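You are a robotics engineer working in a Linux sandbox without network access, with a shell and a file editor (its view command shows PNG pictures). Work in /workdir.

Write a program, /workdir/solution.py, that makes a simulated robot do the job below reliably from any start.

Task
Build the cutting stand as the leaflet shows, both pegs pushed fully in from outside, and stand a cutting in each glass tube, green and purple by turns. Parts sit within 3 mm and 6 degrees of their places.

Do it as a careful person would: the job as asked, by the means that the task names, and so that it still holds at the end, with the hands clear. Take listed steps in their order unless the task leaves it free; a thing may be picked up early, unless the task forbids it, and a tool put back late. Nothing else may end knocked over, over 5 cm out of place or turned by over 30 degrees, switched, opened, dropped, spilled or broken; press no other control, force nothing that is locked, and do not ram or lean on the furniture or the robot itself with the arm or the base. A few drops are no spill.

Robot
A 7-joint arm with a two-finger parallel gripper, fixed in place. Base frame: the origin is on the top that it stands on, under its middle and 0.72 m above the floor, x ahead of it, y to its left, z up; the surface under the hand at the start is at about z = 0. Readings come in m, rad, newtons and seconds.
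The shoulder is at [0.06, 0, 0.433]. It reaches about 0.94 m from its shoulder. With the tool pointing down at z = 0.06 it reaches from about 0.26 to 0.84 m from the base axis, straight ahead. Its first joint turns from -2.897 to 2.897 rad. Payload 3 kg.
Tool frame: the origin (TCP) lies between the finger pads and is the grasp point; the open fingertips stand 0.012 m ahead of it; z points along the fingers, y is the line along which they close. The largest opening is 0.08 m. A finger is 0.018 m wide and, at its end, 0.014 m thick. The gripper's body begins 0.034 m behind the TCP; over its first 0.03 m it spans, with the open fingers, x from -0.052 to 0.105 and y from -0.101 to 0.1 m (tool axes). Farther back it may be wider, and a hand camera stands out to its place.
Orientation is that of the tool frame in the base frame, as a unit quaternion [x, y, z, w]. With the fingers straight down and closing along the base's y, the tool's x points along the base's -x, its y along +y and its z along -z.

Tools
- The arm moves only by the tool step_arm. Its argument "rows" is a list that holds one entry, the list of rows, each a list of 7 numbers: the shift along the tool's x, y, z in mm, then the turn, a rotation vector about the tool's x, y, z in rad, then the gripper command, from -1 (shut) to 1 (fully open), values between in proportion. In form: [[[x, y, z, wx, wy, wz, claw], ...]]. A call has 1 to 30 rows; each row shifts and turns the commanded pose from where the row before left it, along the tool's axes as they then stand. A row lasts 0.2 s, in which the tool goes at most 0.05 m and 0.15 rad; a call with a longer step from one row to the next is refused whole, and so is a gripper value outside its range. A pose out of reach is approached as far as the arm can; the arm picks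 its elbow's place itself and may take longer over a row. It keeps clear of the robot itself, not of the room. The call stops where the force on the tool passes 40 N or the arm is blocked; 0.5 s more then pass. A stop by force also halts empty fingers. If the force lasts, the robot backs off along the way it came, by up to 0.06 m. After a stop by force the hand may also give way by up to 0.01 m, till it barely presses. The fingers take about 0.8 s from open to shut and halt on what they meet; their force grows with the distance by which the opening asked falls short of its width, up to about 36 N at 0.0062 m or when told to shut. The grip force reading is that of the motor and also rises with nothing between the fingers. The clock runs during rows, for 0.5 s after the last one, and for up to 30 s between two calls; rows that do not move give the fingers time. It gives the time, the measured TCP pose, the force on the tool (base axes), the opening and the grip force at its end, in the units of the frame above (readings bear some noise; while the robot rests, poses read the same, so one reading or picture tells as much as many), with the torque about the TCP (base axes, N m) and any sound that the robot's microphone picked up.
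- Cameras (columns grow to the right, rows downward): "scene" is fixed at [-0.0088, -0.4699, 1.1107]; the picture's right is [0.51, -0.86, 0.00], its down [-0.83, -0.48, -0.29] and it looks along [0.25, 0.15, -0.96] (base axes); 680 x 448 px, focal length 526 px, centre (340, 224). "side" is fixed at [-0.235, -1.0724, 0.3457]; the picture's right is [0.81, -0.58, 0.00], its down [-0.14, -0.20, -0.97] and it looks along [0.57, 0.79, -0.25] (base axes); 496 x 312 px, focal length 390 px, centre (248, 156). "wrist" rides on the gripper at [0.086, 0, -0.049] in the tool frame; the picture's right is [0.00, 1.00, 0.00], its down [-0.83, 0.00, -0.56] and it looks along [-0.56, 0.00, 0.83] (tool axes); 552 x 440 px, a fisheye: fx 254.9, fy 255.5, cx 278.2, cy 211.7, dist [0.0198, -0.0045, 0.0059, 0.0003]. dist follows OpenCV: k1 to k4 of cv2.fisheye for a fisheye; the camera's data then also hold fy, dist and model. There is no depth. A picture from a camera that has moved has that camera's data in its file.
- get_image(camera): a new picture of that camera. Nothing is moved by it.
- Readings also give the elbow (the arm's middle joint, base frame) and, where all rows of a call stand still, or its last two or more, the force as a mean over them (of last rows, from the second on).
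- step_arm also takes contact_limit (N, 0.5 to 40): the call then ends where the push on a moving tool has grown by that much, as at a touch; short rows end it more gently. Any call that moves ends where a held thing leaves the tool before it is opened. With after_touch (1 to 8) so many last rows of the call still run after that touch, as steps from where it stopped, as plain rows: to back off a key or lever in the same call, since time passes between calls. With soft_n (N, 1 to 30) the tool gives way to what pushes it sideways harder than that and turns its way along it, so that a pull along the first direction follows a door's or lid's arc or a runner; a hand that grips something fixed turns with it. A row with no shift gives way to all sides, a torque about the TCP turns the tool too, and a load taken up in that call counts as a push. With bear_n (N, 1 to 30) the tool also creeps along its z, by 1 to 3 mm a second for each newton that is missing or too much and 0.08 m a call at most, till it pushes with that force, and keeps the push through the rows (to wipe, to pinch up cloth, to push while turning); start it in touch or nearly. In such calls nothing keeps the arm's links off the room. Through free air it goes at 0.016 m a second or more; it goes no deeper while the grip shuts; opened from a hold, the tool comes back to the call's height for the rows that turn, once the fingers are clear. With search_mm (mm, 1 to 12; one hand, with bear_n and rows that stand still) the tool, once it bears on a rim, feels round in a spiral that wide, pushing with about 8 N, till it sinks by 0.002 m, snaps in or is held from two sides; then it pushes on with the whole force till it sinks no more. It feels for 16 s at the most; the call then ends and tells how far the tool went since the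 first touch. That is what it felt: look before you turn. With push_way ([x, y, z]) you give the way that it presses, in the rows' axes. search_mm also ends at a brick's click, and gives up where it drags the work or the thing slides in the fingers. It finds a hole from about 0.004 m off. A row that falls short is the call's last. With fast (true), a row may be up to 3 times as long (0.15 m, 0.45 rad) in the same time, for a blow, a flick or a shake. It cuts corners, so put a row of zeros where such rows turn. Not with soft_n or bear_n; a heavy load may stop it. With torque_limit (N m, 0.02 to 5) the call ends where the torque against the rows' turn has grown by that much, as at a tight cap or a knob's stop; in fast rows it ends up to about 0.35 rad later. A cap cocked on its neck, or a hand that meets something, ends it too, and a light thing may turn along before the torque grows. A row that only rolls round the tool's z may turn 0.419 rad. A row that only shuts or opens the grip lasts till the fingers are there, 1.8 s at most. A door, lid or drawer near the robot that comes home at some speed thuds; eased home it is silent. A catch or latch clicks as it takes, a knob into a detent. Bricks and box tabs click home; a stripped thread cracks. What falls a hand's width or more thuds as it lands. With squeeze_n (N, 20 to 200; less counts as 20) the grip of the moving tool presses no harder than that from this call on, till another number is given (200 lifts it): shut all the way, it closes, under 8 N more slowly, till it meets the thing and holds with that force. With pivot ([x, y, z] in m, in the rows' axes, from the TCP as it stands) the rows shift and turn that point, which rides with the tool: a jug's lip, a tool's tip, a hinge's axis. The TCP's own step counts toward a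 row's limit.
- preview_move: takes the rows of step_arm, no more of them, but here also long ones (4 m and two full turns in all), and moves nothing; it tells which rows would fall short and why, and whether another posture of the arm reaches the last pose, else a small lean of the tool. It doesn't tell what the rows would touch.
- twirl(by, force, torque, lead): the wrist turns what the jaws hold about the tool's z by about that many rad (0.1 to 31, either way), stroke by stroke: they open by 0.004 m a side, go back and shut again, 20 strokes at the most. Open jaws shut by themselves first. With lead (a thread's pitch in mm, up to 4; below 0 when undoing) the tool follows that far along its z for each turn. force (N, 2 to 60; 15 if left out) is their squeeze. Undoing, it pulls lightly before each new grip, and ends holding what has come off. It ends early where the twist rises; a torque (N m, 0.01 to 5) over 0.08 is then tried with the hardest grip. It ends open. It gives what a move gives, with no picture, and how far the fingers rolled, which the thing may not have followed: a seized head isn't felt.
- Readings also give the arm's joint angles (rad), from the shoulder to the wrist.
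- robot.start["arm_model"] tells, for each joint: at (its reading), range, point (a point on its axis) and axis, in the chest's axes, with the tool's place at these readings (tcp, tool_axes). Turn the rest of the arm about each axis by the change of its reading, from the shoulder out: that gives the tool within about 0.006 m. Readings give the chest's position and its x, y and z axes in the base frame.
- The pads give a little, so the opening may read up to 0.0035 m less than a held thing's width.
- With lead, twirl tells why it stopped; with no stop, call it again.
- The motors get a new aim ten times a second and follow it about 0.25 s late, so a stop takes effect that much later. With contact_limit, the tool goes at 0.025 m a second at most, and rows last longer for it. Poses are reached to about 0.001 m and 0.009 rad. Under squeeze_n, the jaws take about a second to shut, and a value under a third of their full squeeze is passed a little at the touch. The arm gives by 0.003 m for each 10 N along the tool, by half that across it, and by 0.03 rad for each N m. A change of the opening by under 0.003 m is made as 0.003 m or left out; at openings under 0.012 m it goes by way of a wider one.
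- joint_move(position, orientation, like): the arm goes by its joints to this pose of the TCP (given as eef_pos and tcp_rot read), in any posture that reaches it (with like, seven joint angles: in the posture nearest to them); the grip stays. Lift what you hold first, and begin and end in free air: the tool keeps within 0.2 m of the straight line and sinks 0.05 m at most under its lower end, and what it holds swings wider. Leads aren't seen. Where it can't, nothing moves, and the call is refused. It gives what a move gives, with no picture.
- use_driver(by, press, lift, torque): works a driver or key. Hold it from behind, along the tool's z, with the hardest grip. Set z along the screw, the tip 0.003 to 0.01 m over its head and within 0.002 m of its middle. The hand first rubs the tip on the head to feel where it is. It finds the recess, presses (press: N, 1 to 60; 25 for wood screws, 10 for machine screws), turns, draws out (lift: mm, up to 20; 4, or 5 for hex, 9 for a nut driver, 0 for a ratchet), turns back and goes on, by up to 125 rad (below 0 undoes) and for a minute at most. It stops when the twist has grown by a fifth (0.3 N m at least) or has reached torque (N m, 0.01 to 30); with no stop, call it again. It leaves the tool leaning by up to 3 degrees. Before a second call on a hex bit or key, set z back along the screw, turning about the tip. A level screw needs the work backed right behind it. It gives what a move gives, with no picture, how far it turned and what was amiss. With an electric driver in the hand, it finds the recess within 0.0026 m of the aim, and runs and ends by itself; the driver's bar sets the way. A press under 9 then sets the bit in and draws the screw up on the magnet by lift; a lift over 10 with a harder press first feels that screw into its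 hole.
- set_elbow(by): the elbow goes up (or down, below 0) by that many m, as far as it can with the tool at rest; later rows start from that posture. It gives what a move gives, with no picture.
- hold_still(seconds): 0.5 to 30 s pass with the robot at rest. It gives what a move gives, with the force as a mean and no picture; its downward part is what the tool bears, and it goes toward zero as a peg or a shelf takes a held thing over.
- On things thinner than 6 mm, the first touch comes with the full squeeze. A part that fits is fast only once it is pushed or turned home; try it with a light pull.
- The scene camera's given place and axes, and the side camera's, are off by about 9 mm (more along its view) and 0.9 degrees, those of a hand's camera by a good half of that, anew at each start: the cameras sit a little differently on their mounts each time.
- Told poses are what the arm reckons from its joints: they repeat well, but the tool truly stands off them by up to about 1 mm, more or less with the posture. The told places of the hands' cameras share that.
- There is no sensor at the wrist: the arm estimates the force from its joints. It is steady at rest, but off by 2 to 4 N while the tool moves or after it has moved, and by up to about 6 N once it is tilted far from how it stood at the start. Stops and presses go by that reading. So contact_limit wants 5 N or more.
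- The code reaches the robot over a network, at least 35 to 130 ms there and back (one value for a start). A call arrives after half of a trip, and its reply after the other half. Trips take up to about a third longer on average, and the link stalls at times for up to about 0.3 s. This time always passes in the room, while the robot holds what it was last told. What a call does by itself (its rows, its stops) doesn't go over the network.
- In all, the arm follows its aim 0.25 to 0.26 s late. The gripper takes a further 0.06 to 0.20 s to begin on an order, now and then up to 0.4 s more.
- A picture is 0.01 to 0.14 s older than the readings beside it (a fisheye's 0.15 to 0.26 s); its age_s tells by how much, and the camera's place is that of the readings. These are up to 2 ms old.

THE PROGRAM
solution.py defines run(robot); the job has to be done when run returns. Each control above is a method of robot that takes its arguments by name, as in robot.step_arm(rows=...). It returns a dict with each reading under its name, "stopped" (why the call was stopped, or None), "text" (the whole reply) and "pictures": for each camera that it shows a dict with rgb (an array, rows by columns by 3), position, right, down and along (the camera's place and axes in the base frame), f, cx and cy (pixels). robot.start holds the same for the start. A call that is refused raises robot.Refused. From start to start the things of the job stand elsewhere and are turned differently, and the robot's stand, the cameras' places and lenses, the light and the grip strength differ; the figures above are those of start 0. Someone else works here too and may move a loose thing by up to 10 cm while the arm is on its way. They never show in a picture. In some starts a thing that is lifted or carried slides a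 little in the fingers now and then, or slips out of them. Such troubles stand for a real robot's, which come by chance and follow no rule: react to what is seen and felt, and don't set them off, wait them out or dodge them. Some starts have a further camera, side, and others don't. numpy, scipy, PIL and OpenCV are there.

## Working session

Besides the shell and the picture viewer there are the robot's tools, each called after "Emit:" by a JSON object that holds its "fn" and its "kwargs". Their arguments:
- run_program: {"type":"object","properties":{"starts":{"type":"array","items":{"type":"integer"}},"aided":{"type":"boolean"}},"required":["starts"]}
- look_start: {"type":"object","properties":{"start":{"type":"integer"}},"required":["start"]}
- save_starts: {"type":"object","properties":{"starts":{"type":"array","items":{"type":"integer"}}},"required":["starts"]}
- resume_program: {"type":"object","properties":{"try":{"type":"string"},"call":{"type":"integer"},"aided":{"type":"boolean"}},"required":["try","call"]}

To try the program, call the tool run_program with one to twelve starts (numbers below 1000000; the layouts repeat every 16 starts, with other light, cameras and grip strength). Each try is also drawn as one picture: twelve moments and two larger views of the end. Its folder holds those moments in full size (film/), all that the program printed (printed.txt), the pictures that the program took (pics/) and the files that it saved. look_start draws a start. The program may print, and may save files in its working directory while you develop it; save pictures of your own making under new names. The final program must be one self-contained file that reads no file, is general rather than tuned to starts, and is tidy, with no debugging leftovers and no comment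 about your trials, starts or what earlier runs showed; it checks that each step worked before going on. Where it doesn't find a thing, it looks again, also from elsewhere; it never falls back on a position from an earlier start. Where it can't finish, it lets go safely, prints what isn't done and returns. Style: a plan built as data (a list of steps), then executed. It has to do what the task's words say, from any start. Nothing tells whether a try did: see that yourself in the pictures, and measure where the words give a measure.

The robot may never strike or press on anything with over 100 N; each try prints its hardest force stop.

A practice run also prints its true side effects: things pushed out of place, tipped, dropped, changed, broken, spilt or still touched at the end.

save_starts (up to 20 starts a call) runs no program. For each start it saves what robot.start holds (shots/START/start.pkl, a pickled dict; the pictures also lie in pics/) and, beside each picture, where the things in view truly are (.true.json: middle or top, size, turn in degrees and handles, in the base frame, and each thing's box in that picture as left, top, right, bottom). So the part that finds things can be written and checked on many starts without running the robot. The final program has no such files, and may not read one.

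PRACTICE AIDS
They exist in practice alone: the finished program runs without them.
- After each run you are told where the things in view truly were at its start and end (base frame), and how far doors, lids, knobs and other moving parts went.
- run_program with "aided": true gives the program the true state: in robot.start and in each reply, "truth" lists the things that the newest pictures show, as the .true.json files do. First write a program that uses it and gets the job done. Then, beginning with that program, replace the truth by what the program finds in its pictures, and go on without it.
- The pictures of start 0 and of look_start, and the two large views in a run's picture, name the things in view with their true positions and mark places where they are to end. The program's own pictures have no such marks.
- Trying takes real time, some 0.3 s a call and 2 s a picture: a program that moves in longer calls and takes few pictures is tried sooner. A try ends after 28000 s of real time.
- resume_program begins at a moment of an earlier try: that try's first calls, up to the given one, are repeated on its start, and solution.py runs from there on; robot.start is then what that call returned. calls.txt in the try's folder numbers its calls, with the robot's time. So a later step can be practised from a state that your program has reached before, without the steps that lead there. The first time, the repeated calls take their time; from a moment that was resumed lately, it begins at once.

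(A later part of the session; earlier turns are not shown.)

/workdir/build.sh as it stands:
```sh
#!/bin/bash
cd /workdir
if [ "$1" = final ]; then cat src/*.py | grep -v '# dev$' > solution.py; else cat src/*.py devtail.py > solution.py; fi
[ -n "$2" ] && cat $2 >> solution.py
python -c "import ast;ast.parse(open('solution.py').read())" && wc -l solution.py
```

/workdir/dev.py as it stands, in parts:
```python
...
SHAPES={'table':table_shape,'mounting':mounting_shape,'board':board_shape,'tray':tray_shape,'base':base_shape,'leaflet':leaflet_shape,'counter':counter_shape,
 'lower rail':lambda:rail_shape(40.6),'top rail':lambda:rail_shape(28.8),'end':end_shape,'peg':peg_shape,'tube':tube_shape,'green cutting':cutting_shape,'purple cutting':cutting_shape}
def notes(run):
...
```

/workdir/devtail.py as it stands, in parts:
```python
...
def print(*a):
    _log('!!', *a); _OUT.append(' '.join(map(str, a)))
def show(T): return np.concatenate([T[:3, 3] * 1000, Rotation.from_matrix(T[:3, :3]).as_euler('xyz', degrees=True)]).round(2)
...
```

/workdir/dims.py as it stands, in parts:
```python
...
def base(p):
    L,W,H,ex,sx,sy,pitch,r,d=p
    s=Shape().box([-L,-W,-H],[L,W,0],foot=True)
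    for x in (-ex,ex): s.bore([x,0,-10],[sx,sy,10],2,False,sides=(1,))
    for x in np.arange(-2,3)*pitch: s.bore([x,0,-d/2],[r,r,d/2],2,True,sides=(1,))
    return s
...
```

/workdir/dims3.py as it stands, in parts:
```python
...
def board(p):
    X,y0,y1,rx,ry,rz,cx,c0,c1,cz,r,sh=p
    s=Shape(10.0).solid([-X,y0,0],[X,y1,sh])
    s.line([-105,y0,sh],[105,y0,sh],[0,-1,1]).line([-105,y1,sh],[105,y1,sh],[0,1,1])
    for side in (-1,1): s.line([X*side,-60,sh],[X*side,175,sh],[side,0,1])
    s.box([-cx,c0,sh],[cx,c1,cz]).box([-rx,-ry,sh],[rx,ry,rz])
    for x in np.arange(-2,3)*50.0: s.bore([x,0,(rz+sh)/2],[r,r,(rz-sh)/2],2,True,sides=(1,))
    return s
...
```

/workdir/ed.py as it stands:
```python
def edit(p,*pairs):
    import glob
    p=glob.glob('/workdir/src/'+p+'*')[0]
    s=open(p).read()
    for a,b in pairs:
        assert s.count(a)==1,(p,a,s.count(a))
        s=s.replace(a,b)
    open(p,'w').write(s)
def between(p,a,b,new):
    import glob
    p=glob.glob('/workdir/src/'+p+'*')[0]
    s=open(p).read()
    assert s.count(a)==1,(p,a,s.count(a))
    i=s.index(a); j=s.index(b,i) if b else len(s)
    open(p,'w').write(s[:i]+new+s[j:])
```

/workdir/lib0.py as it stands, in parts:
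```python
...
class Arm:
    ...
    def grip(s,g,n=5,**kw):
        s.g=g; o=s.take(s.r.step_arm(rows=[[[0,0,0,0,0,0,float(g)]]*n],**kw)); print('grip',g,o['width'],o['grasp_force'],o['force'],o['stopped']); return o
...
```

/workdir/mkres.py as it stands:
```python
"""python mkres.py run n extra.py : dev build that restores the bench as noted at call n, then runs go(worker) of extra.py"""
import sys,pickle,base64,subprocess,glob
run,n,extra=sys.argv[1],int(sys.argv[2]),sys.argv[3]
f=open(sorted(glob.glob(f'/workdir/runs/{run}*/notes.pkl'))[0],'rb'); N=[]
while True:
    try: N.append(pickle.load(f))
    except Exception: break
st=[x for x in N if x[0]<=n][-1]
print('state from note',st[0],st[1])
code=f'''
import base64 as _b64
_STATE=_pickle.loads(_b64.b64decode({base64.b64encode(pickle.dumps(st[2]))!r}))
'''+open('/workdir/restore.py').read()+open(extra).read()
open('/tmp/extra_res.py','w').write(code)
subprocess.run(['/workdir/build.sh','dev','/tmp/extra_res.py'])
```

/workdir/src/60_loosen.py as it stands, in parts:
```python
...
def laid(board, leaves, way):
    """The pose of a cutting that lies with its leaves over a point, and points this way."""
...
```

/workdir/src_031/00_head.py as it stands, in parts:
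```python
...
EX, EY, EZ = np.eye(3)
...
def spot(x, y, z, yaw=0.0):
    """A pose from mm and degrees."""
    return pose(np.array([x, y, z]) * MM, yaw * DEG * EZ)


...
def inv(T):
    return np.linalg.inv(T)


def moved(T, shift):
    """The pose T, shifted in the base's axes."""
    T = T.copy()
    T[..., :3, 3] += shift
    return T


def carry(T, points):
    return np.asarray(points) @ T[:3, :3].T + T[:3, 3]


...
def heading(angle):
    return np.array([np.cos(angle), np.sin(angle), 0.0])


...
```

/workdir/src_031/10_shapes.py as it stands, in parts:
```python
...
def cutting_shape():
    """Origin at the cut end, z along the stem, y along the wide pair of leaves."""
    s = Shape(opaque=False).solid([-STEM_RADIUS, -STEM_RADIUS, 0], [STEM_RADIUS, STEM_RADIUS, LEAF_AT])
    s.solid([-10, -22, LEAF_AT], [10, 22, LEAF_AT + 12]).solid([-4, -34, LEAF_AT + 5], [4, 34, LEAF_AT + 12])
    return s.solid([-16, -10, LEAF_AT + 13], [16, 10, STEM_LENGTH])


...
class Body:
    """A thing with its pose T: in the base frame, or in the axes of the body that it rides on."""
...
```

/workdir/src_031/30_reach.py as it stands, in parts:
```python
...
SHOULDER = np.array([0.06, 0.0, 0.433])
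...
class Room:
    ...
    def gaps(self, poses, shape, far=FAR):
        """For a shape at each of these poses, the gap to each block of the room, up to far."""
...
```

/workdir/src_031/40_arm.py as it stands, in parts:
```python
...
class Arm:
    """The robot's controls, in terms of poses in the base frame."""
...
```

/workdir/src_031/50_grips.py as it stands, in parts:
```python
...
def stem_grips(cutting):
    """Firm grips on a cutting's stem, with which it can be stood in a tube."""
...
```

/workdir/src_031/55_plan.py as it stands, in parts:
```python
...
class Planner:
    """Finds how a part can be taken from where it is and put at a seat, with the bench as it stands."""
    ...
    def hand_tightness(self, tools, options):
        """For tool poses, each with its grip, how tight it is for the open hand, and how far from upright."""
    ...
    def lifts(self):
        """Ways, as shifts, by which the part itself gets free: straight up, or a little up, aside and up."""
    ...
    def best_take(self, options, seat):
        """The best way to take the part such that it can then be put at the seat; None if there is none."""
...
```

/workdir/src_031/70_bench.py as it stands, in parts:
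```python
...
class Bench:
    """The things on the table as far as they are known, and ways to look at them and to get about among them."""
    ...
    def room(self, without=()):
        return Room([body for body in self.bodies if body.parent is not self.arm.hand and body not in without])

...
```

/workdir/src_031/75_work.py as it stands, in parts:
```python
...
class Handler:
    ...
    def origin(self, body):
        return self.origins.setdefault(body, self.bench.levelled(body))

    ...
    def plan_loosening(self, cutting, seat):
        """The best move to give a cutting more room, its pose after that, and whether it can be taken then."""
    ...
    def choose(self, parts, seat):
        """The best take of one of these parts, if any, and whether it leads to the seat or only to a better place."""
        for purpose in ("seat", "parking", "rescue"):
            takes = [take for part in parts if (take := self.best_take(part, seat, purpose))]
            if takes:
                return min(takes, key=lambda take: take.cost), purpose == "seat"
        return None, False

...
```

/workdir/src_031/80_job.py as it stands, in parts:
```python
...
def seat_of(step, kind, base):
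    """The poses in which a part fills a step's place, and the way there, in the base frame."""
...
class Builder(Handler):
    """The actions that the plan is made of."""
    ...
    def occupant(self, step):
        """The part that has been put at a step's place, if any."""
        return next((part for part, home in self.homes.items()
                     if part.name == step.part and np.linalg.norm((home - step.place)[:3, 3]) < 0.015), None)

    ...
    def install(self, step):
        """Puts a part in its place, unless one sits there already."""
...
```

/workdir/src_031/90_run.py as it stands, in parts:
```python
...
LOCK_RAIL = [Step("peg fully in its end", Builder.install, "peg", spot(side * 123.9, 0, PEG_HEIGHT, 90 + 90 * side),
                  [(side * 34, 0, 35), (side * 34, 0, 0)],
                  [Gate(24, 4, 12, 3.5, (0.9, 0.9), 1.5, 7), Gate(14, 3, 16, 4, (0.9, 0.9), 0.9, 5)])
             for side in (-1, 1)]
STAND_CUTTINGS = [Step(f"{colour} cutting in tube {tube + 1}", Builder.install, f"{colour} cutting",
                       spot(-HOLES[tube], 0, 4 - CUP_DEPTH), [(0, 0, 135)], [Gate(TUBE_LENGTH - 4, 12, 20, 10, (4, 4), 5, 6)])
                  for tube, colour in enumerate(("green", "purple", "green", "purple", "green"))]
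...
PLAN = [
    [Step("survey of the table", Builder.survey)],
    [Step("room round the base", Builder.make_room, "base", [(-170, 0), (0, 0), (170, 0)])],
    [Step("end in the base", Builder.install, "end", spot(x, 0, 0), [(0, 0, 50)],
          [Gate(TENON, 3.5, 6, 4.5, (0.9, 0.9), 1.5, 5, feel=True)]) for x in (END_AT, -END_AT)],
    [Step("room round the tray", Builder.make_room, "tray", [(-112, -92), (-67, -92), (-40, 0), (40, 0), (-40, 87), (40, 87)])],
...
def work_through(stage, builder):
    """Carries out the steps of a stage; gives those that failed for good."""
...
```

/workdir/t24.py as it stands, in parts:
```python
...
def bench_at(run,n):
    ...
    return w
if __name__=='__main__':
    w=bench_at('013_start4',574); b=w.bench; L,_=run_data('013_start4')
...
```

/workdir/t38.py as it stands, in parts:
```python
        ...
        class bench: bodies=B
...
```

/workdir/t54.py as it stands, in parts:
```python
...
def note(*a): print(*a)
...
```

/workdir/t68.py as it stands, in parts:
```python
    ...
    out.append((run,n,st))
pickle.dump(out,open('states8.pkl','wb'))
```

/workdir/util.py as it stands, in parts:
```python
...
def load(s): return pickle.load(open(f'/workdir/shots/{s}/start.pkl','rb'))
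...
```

```bash
cd /workdir && python - <<'E'
from ed import edit
edit('80',('''    def sight(self, part, axis):''','''    def settle(self, step):
        """Checks a cutting once more. If both looks show it hanging on its neighbours' leaves, it is stood in anew."""
        def hangs():
            return cutting in self.homes and (cutting.T - self.homes[cutting])[2, 3] > 0.008

        cutting = self.occupant(step)
        hung = hangs()
        self.install(step)
        if hung and hangs() and self.best_take(cutting, seat_of(step, "cutting", self.base.T), "seat"):
            del self.homes[cutting]
            self.install(step)

    def sight(self, part, axis):'''))
edit('90',("    LOCK_RAIL + STAND_CUTTINGS,\n","    LOCK_RAIL + [step._replace(action=Builder.settle) for step in STAND_CUTTINGS],\n"))
E
cat > x43.py <<'E'
def go(w):
    work_through(PLAN[-1][5:], w)
E
python mkres.py 031_start43 705 x43.py
cat > t69.py <<'E'
from t24 import *
import warnings; warnings.simplefilter('ignore')
def bench_from(st):
    class R: start=dict(S0); Refused=Trouble
    arm=Arm(R); bench=Bench(arm); w=Builder(bench)
    pool=[bench.board,bench.tray,bench.base,bench.leaflet,bench.counter]+bench.parts+bench.bodies
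    by={'hand':arm.hand,'board':bench.board,'tray':bench.tray,'base':bench.base,None:None}
    every=[]; bench.bodies=[]
    for (name,kind,col,W,T,par),known in zip(st['bodies'],st['known']):
        c=[b for b in pool if b.name==name]
        if kind=='cutting': every.append(None); continue
        b=c[0]; pool.remove(b)
        b.T,b.parent=T,by[par]; every.append(b)
        if known: bench.bodies.append(b)
    for k,T in st['homes']: w.homes[every[k]]=T
    return w
S0=pickle.load(open('runs/031_start43/rec.pkl','rb'))[2]
states=pickle.load(open('states8.pkl','rb'))
def case(seed):
    draw=np.random.default_rng(seed); run,n,st=states[seed%16]
    w=bench_from(st); b=w.bench; room=b.room()
    while True:
        mid=carry(b.board.T,[draw.uniform(-.23,.2),draw.uniform(.03,.28),0]); way=heading(draw.uniform(0,7))
        T=laid(b.board.T,mid+.07*way,way)
        if (room.gaps(T[None],cutting_shape())[:,room.blocks[0][:,2]>.01]>-.002).all() and np.linalg.norm((mid-SHOULDER)[:2])<.81: break
    c=Body('green cutting',cutting_shape(),T,kind='cutting',colour='green'); b.parts.append(c); b.bodies.append(c)
    return run,w,c
def dry(seed,verbose=False):
    run,w,c=case(seed); b=w.bench; org=w.origin(b.board); seat=seat_of(STAND_CUTTINGS[2],'cutting',b.base.T)
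    at=lambda:(carry(inv(org)@c.at(),[[0,0,0],[0,0,.13]])*1e3).round().astype(int)[:,:2].ravel()
    text=f'{seed} {run[9:]} {at()}'; t=time.time()
    for k in range(7):
        take,direct=w.choose([c],seat)
        if take: text+=' => '+('direct' if direct else 'rescue' if take.grip.opening<.012 else 'park'); break
        try: move,T,frees=w.plan_loosening(c,seat)
        except Trouble as e: text+=' => FAIL none'; break
        if isinstance(move,Slide): b.board.T=move.goal; text+=' slide'
        else: text+=' roll' if move.rolls else ' sweep'; b.tried.append(move.tools[1])
        c.parent,c.T=None,T; w.snags[c]=max(w.snags[c]-1,-1)
        if verbose: text+=f' {at()}{show(inv(org@spot(0,65,0))@b.board.T@spot(0,65,0))[[0,1,5]].round()}\n'
    else: text+=' => FAIL loop'
    print(text,round(time.time()-t),flush=True)
if __name__=='__main__':
    a=sys.argv[1:]
    for seed in (range(int(a[1]),int(a[2])) if a[0]=='r' else map(int,a)): dry(seed,a[0]!='r')
E
nohup ./py t69.py r 0 480 > syn1.txt 2>&1 &
```

```text
2975 solution.py
state from note 705 === step
```

Emit:
{"fn": "resume_program", "kwargs": {"try": "031_start43", "call": 705}}

```text
start 43: the program ran to its end; ended at 1493 s after 75 calls; force stops 0; side effects: none; picture: runs/033_start43/film.png
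truly, at the start (base frame, m): cutting stand base middle [0.319, 0.381, 0.011], turned 86.0 degrees; stand end middle [0.198, 0.142, 0.067], turned 85.0 degrees; cross peg middle [0.394, 0.122, 0.015], turned -66.0 degrees; stand end middle [0.278, 0.134, 0.067], turned 85.0 degrees; cross peg middle [0.35, 0.126, 0.015], turned -66.0 degrees; lower rail middle [0.274, 0.044, 0.02], turned 175.0 degrees; top rail middle [0.266, -0.043, 0.02], turned 175.0 degrees; glass tube middle [0.336, 0.591, 0.066], turned 92.0 degrees; mint cutting middle [0.219, 0.587, 0.086], turned 92.0 degrees; glass tube middle [0.334, 0.641, 0.066], turned 92.0 degrees; inch plant cutting middle [0.214, 0.736, 0.086], turned 92.0 degrees; glass tube middle [0.332, 0.691, 0.066], turned 92.0 degrees; mint cutting middle [0.217, 0.637, 0.086], turned 92.0 degrees; glass tube middle [0.331, 0.741, 0.066], turned 92.0 degrees; inch plant cutting middle [0.291, 0.772, 0.012], turned 177.0 degrees; glass tube middle [0.329, 0.791, 0.066], turned 92.0 degrees
truly, at the end (base frame, m): cutting stand base middle [0.31, 0.362, 0.011], turned 105.0 degrees; stand end middle [0.34, 0.247, 0.063], turned 105.0 degrees; cross peg middle [0.341, 0.245, 0.106], turned -78.0 degrees; stand end middle [0.28, 0.476, 0.063], turned 105.0 degrees; cross peg middle [0.28, 0.478, 0.106], turned 171.0 degrees; lower rail middle [0.31, 0.362, 0.051], turned -75.0 degrees; top rail middle [0.31, 0.361, 0.093], turned -75.0 degrees; glass tube middle [0.299, 0.4, 0.075], turned -15.0 degrees; mint cutting middle [0.332, 0.282, 0.102], turned 73.0 degrees; glass tube middle [0.29, 0.439, 0.075], turned 105.0 degrees; inch plant cutting middle [0.296, 0.4, 0.102], turned -14.0 degrees; glass tube middle [0.309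, 0.361, 0.075], turned -49.0 degrees; mint cutting middle [0.309, 0.358, 0.102], turned 84.0 degrees; glass tube middle [0.32, 0.322, 0.075], turned 30.0 degrees; inch plant cutting middle [0.317, 0.319, 0.102], turned -134.0 degrees; glass tube middle [0.33, 0.285, 0.075], turned 151.0 degrees
1 messages; last: purple cutting in tube 4: the purple cutting doesn't show on the stand real 121
```

```bash
cd /workdir && grep -v 'land' runs/033_start43/log.txt | cut -c1-150 | head -60; cat syn1.txt | tail -40
```

```text
[3] === step purple cutting in tube 4 t 1362.3 cpu 1
[6]     stand 0.75 218 False [310.61 361.96  22.09  -0.22  -0.03 104.63] lean 0.0
[6]   sight purple cutting Match(share=np.float64(0.0), count=14) [-0.77  1.12  0.12 -1.74 -5.08 58.53]
[9]     stand 0.84 631 False [310.29 361.41  21.72   0.07  -0.01 104.7 ] lean 0.0
[9]   sight purple cutting Match(share=np.float64(0.0), count=43) [ -1.01   0.39  27.56  -4.39   1.39 -32.48]
[13]     stand 0.82 576 False [309.16 362.04  21.67   0.15  -0.18 104.77] lean -0.0
[13]   sight purple cutting Match(share=np.float64(0.0), count=46) [-5.61  0.59 20.22 -1.46  3.54 83.37]
[17]     stand 0.84 510 False [310.42 361.02  21.43   0.14  -0.06 104.62] lean 0.0
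[17]   sight purple cutting Match(share=np.float64(0.02127659574468085), count=47) [-1.73  4.57 26.9   0.61 -5.62 83.43]
!! purple cutting in tube 4: the purple cutting doesn't show on the stand
[17] === step green cutting in tube 5 t 1387.4 cpu 6
[31] search purple cutting True [598.34 369.64   0.92 -80.09 -63.4  100.09]
[35]     stand 0.73 189 False [309.82 361.68  22.17   0.05  -0.01 104.77] lean -0.0
[35]   sight green cutting Match(share=np.float64(1.0), count=18) [ -1.54  -1.7   -0.05   2.48  -0.53 -32.06]
[39]     stand 0.78 531 False [309.69 362.48  22.36   0.22  -0.04 104.62] lean 0.0
[39]   sight green cutting Match(share=np.float64(0.9722222222222222), count=36) [ -1.97  -1.74   0.68   2.84  -0.89 -32.63]
[39] === step purple cutting in tube 4 t 1422.6 cpu 12
[39] take purple cutting True (np.float64(7.6), array([   9.52,   -4.75,  105.22, -180.  ,   60.  ,  -26.51]))
[46] recognise purple cutting Match(share=np.float64(1.0), count=46) [ 0.89 -1.06  0.97  0.19  0.36 -5.07]
[46] take purple cutting True (np.float64(7.5), array([   9.91,   -3.88,  105.22, -180.  ,   60.  ,  -21.39]))
[50] recognise purple cutting Match(share=np.float64(0.975), count=40) [-0.05 -0.04  0.29 -0.34 -0.01  0.86]
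[53] width 0.0035 squeeze 8.5 off [ 0.21 -0.03 -0.08 -0.12  0.12  0.05]
[59]     held 0.95 39 [-0.11  0.16  0.07 -0.54 -1.69  0.08]
[59]     stand 0.0 0 False [309.69 362.48  22.36   0.22  -0.04 104.62] lean 0.0
[60]   gate 59.824980263526896 tip 0 [0. 0. 0.]
[62]     held 0.97 38 [-2.27  0.4  -0.76  0.33 -1.26  0.39]
[62]     stand 0.79 191 False [310.44 361.25  21.6   -0.04   0.14 104.81] lean 0.0
[62]   before [ 1.1  -0.31  2.38]
[64]     held 0.89 38 [-1.43 -0.05  0.12 -1.25 -2.01 -0.23]
[64]     stand 0.77 294 False [310.68 361.15  22.01   0.     0.07 104.65] lean 0.0
[64]   inside [  1.21   1.82 -19.  ]
[71]     stand 0.81 187 False [310.27 361.21  21.99   0.06  -0.03 104.62] lean -0.0
[71]   sight purple cutting Match(share=np.float64(1.0), count=22) [-7.17  3.25 16.59  2.32  0.21  9.74]
[75]     stand 0.83 599 False [309.18 362.42  21.64   0.14  -0.14 104.75] lean 0.0
[75]   sight purple cutting Match(share=np.float64(0.9722222222222222), count=36) [-0.64  0.15  0.26 -0.03 -3.59 10.46]
440 24 [225 107 160  -5] => direct 0
441 41 [ 73 152  39 278] => direct 2
442 26 [-101  186    2  265] => direct 2
443 43 [-132  144 -261  137] => rescue 1
444 28 [-278   83 -176  163] => direct 0
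445 45 [ 43 138 -83 169] => direct 0
446 46 [ 49 153 114 266] => direct 1
447 31 [-19 198  52 307] => direct 1
448 16 [143 278 154 149] => direct 0
449 33 [161 160  32 175] => direct 0
450 18 [-192  113  -88  190] => rescue 1
451 19 [147 113  61 211] => rescue 1
452 36 [-65 247  65 238] => direct 0
453 37 [ -80  145 -210  139] => direct 0
454 22 [-247  130 -126  173] => direct 0
455 23 [   7  246 -107  307] => direct 0
456 24 [133 215  62 323] => direct 1
457 41 [ 65 238 -52 184] => rescue 1
458 26 [ -6 216 103 285] => direct 1
459 43 [ 68 311 117 191] => direct 0
460 28 [-122  153 -243  198] => direct 0
461 45 [ 32 166 -91 209] => rescue 1
462 46 [ 98 313  64 188] => direct 0
463 31 [ -87  277 -138  158] => direct 0
464 16 [-186  220  -62  186] => direct 0
465 33 [   4  163 -126  158] => rescue 2
466 18 [-210  146 -103   75] => rescue 1
467 19 [-257  235 -196  120] => direct 0
468 36 [ 89 191 131 314] => rescue 1
469 37 [-13 203 -12 333] => direct 2
470 22 [ -37   67 -165   47] => direct 0
471 23 [197 291 151 170] => direct 0
472 24 [-279  223 -154  187] sweep => rescue 27
473 41 [-232  104 -152  207] => direct 0
474 26 [ 40 299 -62 219] => direct 0
475 43 [-248  253 -168  151] => direct 0
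476 28 [-255  196 -178   91] => direct 0
477 45 [-49 194  80 212] sweep => direct 17
478 46 [  5 271 123 216] => direct 0
479 31 [ -54  200 -175  152] => direct 0
```

```bash
cd /workdir && sed 's/.*\]//; s/ [0-9]*$//' syn1.txt | sort | uniq -c | sort -rn; grep 'FAIL\|roll\| s[a-z]* s' syn1.txt
cat > x43.py <<'E'
def go(w):
    for step in PLAN[-1][3:6]:
        cutting = w.occupant(step)
        take = w.best_take(cutting, seat_of(step, "cutting", w.base.T), "seat")
        note('reseat', step.text, take and round(take.cost, 1))
        if take:
            del w.homes[cutting]
            work_through([step], w)
    work_through(PLAN[-1][2:], w)
E
python mkres.py 033_start43 75 x43.py
```

```text
    345  => direct
    106  => rescue
     12  sweep => direct
      8  sweep => rescue
      5  slide => rescue
      1  slide slide => rescue
      1  slide => direct
      1  roll => rescue
      1  => park
33 33 [ 46 273 150 195] roll => rescue 76
264 24 [-158  120 -265  194] slide slide => rescue 58
2982 solution.py
state from note 75   sight
```

```bash
cd /workdir && cat > x43.py <<'E'
def go(w):
    work_through(PLAN[-1][5:6], w)
    for step in PLAN[-1][3:7]:
        cutting = w.occupant(step)
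        take = w.best_take(cutting, seat_of(step, "cutting", w.base.T), "seat")
        note('reseat', step.text, take and round(take.cost, 1))
        if take:
            del w.homes[cutting]
            work_through([step], w)
    work_through(PLAN[-1][2:], w)
E
python mkres.py 031_start43 705 x43.py
```

```text
2983 solution.py
state from note 705 === step
```

Emit:
{"fn": "resume_program", "kwargs": {"try": "031_start43", "call": 705}}

```text
start 43: the program ran to its end; ended at 1541 s after 101 calls; force stops 0; side effects: none; picture: runs/034_start43/film.png
truly, at the start (base frame, m): cutting stand base middle [0.319, 0.381, 0.011], turned 86.0 degrees; stand end middle [0.198, 0.142, 0.067], turned 85.0 degrees; cross peg middle [0.394, 0.122, 0.015], turned -66.0 degrees; stand end middle [0.278, 0.134, 0.067], turned 85.0 degrees; cross peg middle [0.35, 0.126, 0.015], turned -66.0 degrees; lower rail middle [0.274, 0.044, 0.02], turned 175.0 degrees; top rail middle [0.266, -0.043, 0.02], turned 175.0 degrees; glass tube middle [0.336, 0.591, 0.066], turned 92.0 degrees; mint cutting middle [0.219, 0.587, 0.086], turned 92.0 degrees; glass tube middle [0.334, 0.641, 0.066], turned 92.0 degrees; inch plant cutting middle [0.214, 0.736, 0.086], turned 92.0 degrees; glass tube middle [0.332, 0.691, 0.066], turned 92.0 degrees; mint cutting middle [0.217, 0.637, 0.086], turned 92.0 degrees; glass tube middle [0.331, 0.741, 0.066], turned 92.0 degrees; inch plant cutting middle [0.291, 0.772, 0.012], turned 177.0 degrees; glass tube middle [0.329, 0.791, 0.066], turned 92.0 degrees
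truly, at the end (base frame, m): cutting stand base middle [0.31, 0.362, 0.011], turned 105.0 degrees; stand end middle [0.34, 0.247, 0.063], turned 105.0 degrees; cross peg middle [0.341, 0.245, 0.106], turned -78.0 degrees; stand end middle [0.28, 0.476, 0.063], turned 105.0 degrees; cross peg middle [0.28, 0.478, 0.106], turned 170.0 degrees; lower rail middle [0.31, 0.362, 0.051], turned -75.0 degrees; top rail middle [0.31, 0.361, 0.093], turned -75.0 degrees; glass tube middle [0.299, 0.4, 0.075], turned -15.0 degrees; mint cutting middle [0.33, 0.281, 0.102], turned 74.0 degrees; glass tube middle [0.29, 0.439, 0.075], turned 105.0 degrees; inch plant cutting middle [0.3, 0.397, 0.102], turned -11.0 degrees; glass tube middle [0.309, 0.361, 0.075], turned -39.0 degrees; mint cutting middle [0.311, 0.359, 0.102], turned 82.0 degrees; glass tube middle [0.32, 0.322, 0.075], turned 30.0 degrees; inch plant cutting middle [0.321, 0.317, 0.102], turned -146.0 degrees; glass tube middle [0.329, 0.285, 0.075], turned 152.0 degrees
1 messages; last: purple cutting in tube 4: the purple cutting doesn't show on the stand real 179
```

```bash
cd /workdir; grep 'reseat\|!!\|=== ' runs/034_start43/log.txt | cut -c1-150; cat > t70.py <<'E'
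from t24 import *
import warnings; warnings.simplefilter('ignore')
w=bench_at('031_start43',705); b=w.bench
step=STAND_CUTTINGS[3]; c=w.occupant(step); pl=Planner(b,c)
print(show(c.at())); L=pl.lifts(); print(len(L),[(round(a,1),np.round(x,3).tolist()) for a,x in L[:2]])
options=stem_grips(c); tools=c.at()@np.array([g.T for g in options])
cost=pl.hand_tightness(tools,options); print(len(options),np.isfinite(cost).sum())
T=c.at(); g=pl.room.gaps(np.array([moved(T,h*EZ) for h in (0,.012,.026,.048,.1,.15)]),c.shape)
for row in g: print([(str(pl.room.kinds[i]),round(row[i]*1e3,1)) for i in np.argsort(row)[:6]])
E
./py t70.py | sed 's/np.float64//g'
```

```text
[3] === step purple cutting in tube 4 t 1362.3 cpu 1
!! purple cutting in tube 4: the purple cutting doesn't show on the stand
[16] === step purple cutting in tube 4 t 1386.2 cpu 5
[66] reseat purple cutting in tube 2 None
[66] reseat green cutting in tube 3 None
[66] reseat purple cutting in tube 4 None
[66] reseat green cutting in tube 5 None
[66] === step green cutting in tube 1 t 1477.8 cpu 17
[73] === step purple cutting in tube 2 t 1490.9 cpu 19
[79] === step green cutting in tube 3 t 1504.3 cpu 21
[86] === step purple cutting in tube 4 t 1516.7 cpu 23
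[94] === step green cutting in tube 5 t 1527.8 cpu 25
[ 321.83  317.48   33.41   -2.49   -2.95 -122.36]
19 [((0.0), [[0.0, 0.0, 0.048], [0.0, 0.0, 0.178]]), ((1.2), [[0.0, 0.0, 0.048], [0.025, -0.016, 0.048], [0.025, -0.016, 0.178]])]
1152 2
[('rail', (-27.6)), ('rail', (-22.6)), ('tube', (-10.7)), ('cutting', (-9.0)), ('cutting', (-5.0)), ('cutting', (0.4))]
[('rail', (-28.4)), ('tube', (-10.7)), ('rail', (-10.6)), ('cutting', (-4.5)), ('cutting', (1.5)), ('cutting', (7.2))]
[('rail', (-29.4)), ('tube', (-10.7)), ('rail', (3.4)), ('cutting', (7.9)), ('cutting', (8.7)), ('cutting', (9.4))]
[('rail', (-16.6)), ('tube', (-10.7)), ('cutting', (7.8)), ('cutting', (9.1)), ('cutting', (11.0)), ('cutting', (11.2))]
[('tube', (0.4)), ('cutting', (5.7)), ('cutting', (9.1)), ('cutting', (11.7)), ('cutting', (13.0)), ('tube', (13.0))]
[('cutting', (15.3)), ('cutting', (15.7)), ('cutting', (18.5)), ('cutting', (18.5)), ('cutting', (22.3)), ('cutting', (22.3))]
```

```bash
cd /workdir && cp src_031/80_job.py src_031/90_run.py src/ && diff -r src src_031; ./build.sh && rm -rf src_035 && cp -r src src_035
```

```text
diff -r src/60_loosen.py src_031/60_loosen.py
42c42
<         poses = np.array([laid(board, leaves, carry(turned(turn), way)) for turn in steps(52, 4) * DEG])
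---
>         poses = np.array([laid(board, leaves, carry(turned(turn), way)) for turn in steps(36, 4) * DEG])
85,86c85
<         leans = [0 * EZ] + [lean * DEG * heading(yaw_of(board) + way * DEG) for lean in (8, 16, 24, 32, 40)
<                             for way in range(0, 360, 15 if leafy else 45)]
---
>         leans = [0 * EZ] + [lean * DEG * heading(yaw_of(board) + way * DEG) for lean in (8, 16, 24, 32) for way in range(0, 360, 45)]
124c123
<                 lengths = (0.028, 0.04, 0.06, 0.085) if mark > 11 else (0.022, 0.035, 0.05, 0.07)
---
>                 lengths = (0.04, 0.06, 0.085) if mark > 11 else (0.022, 0.035, 0.05, 0.07)
2925 solution.py
```

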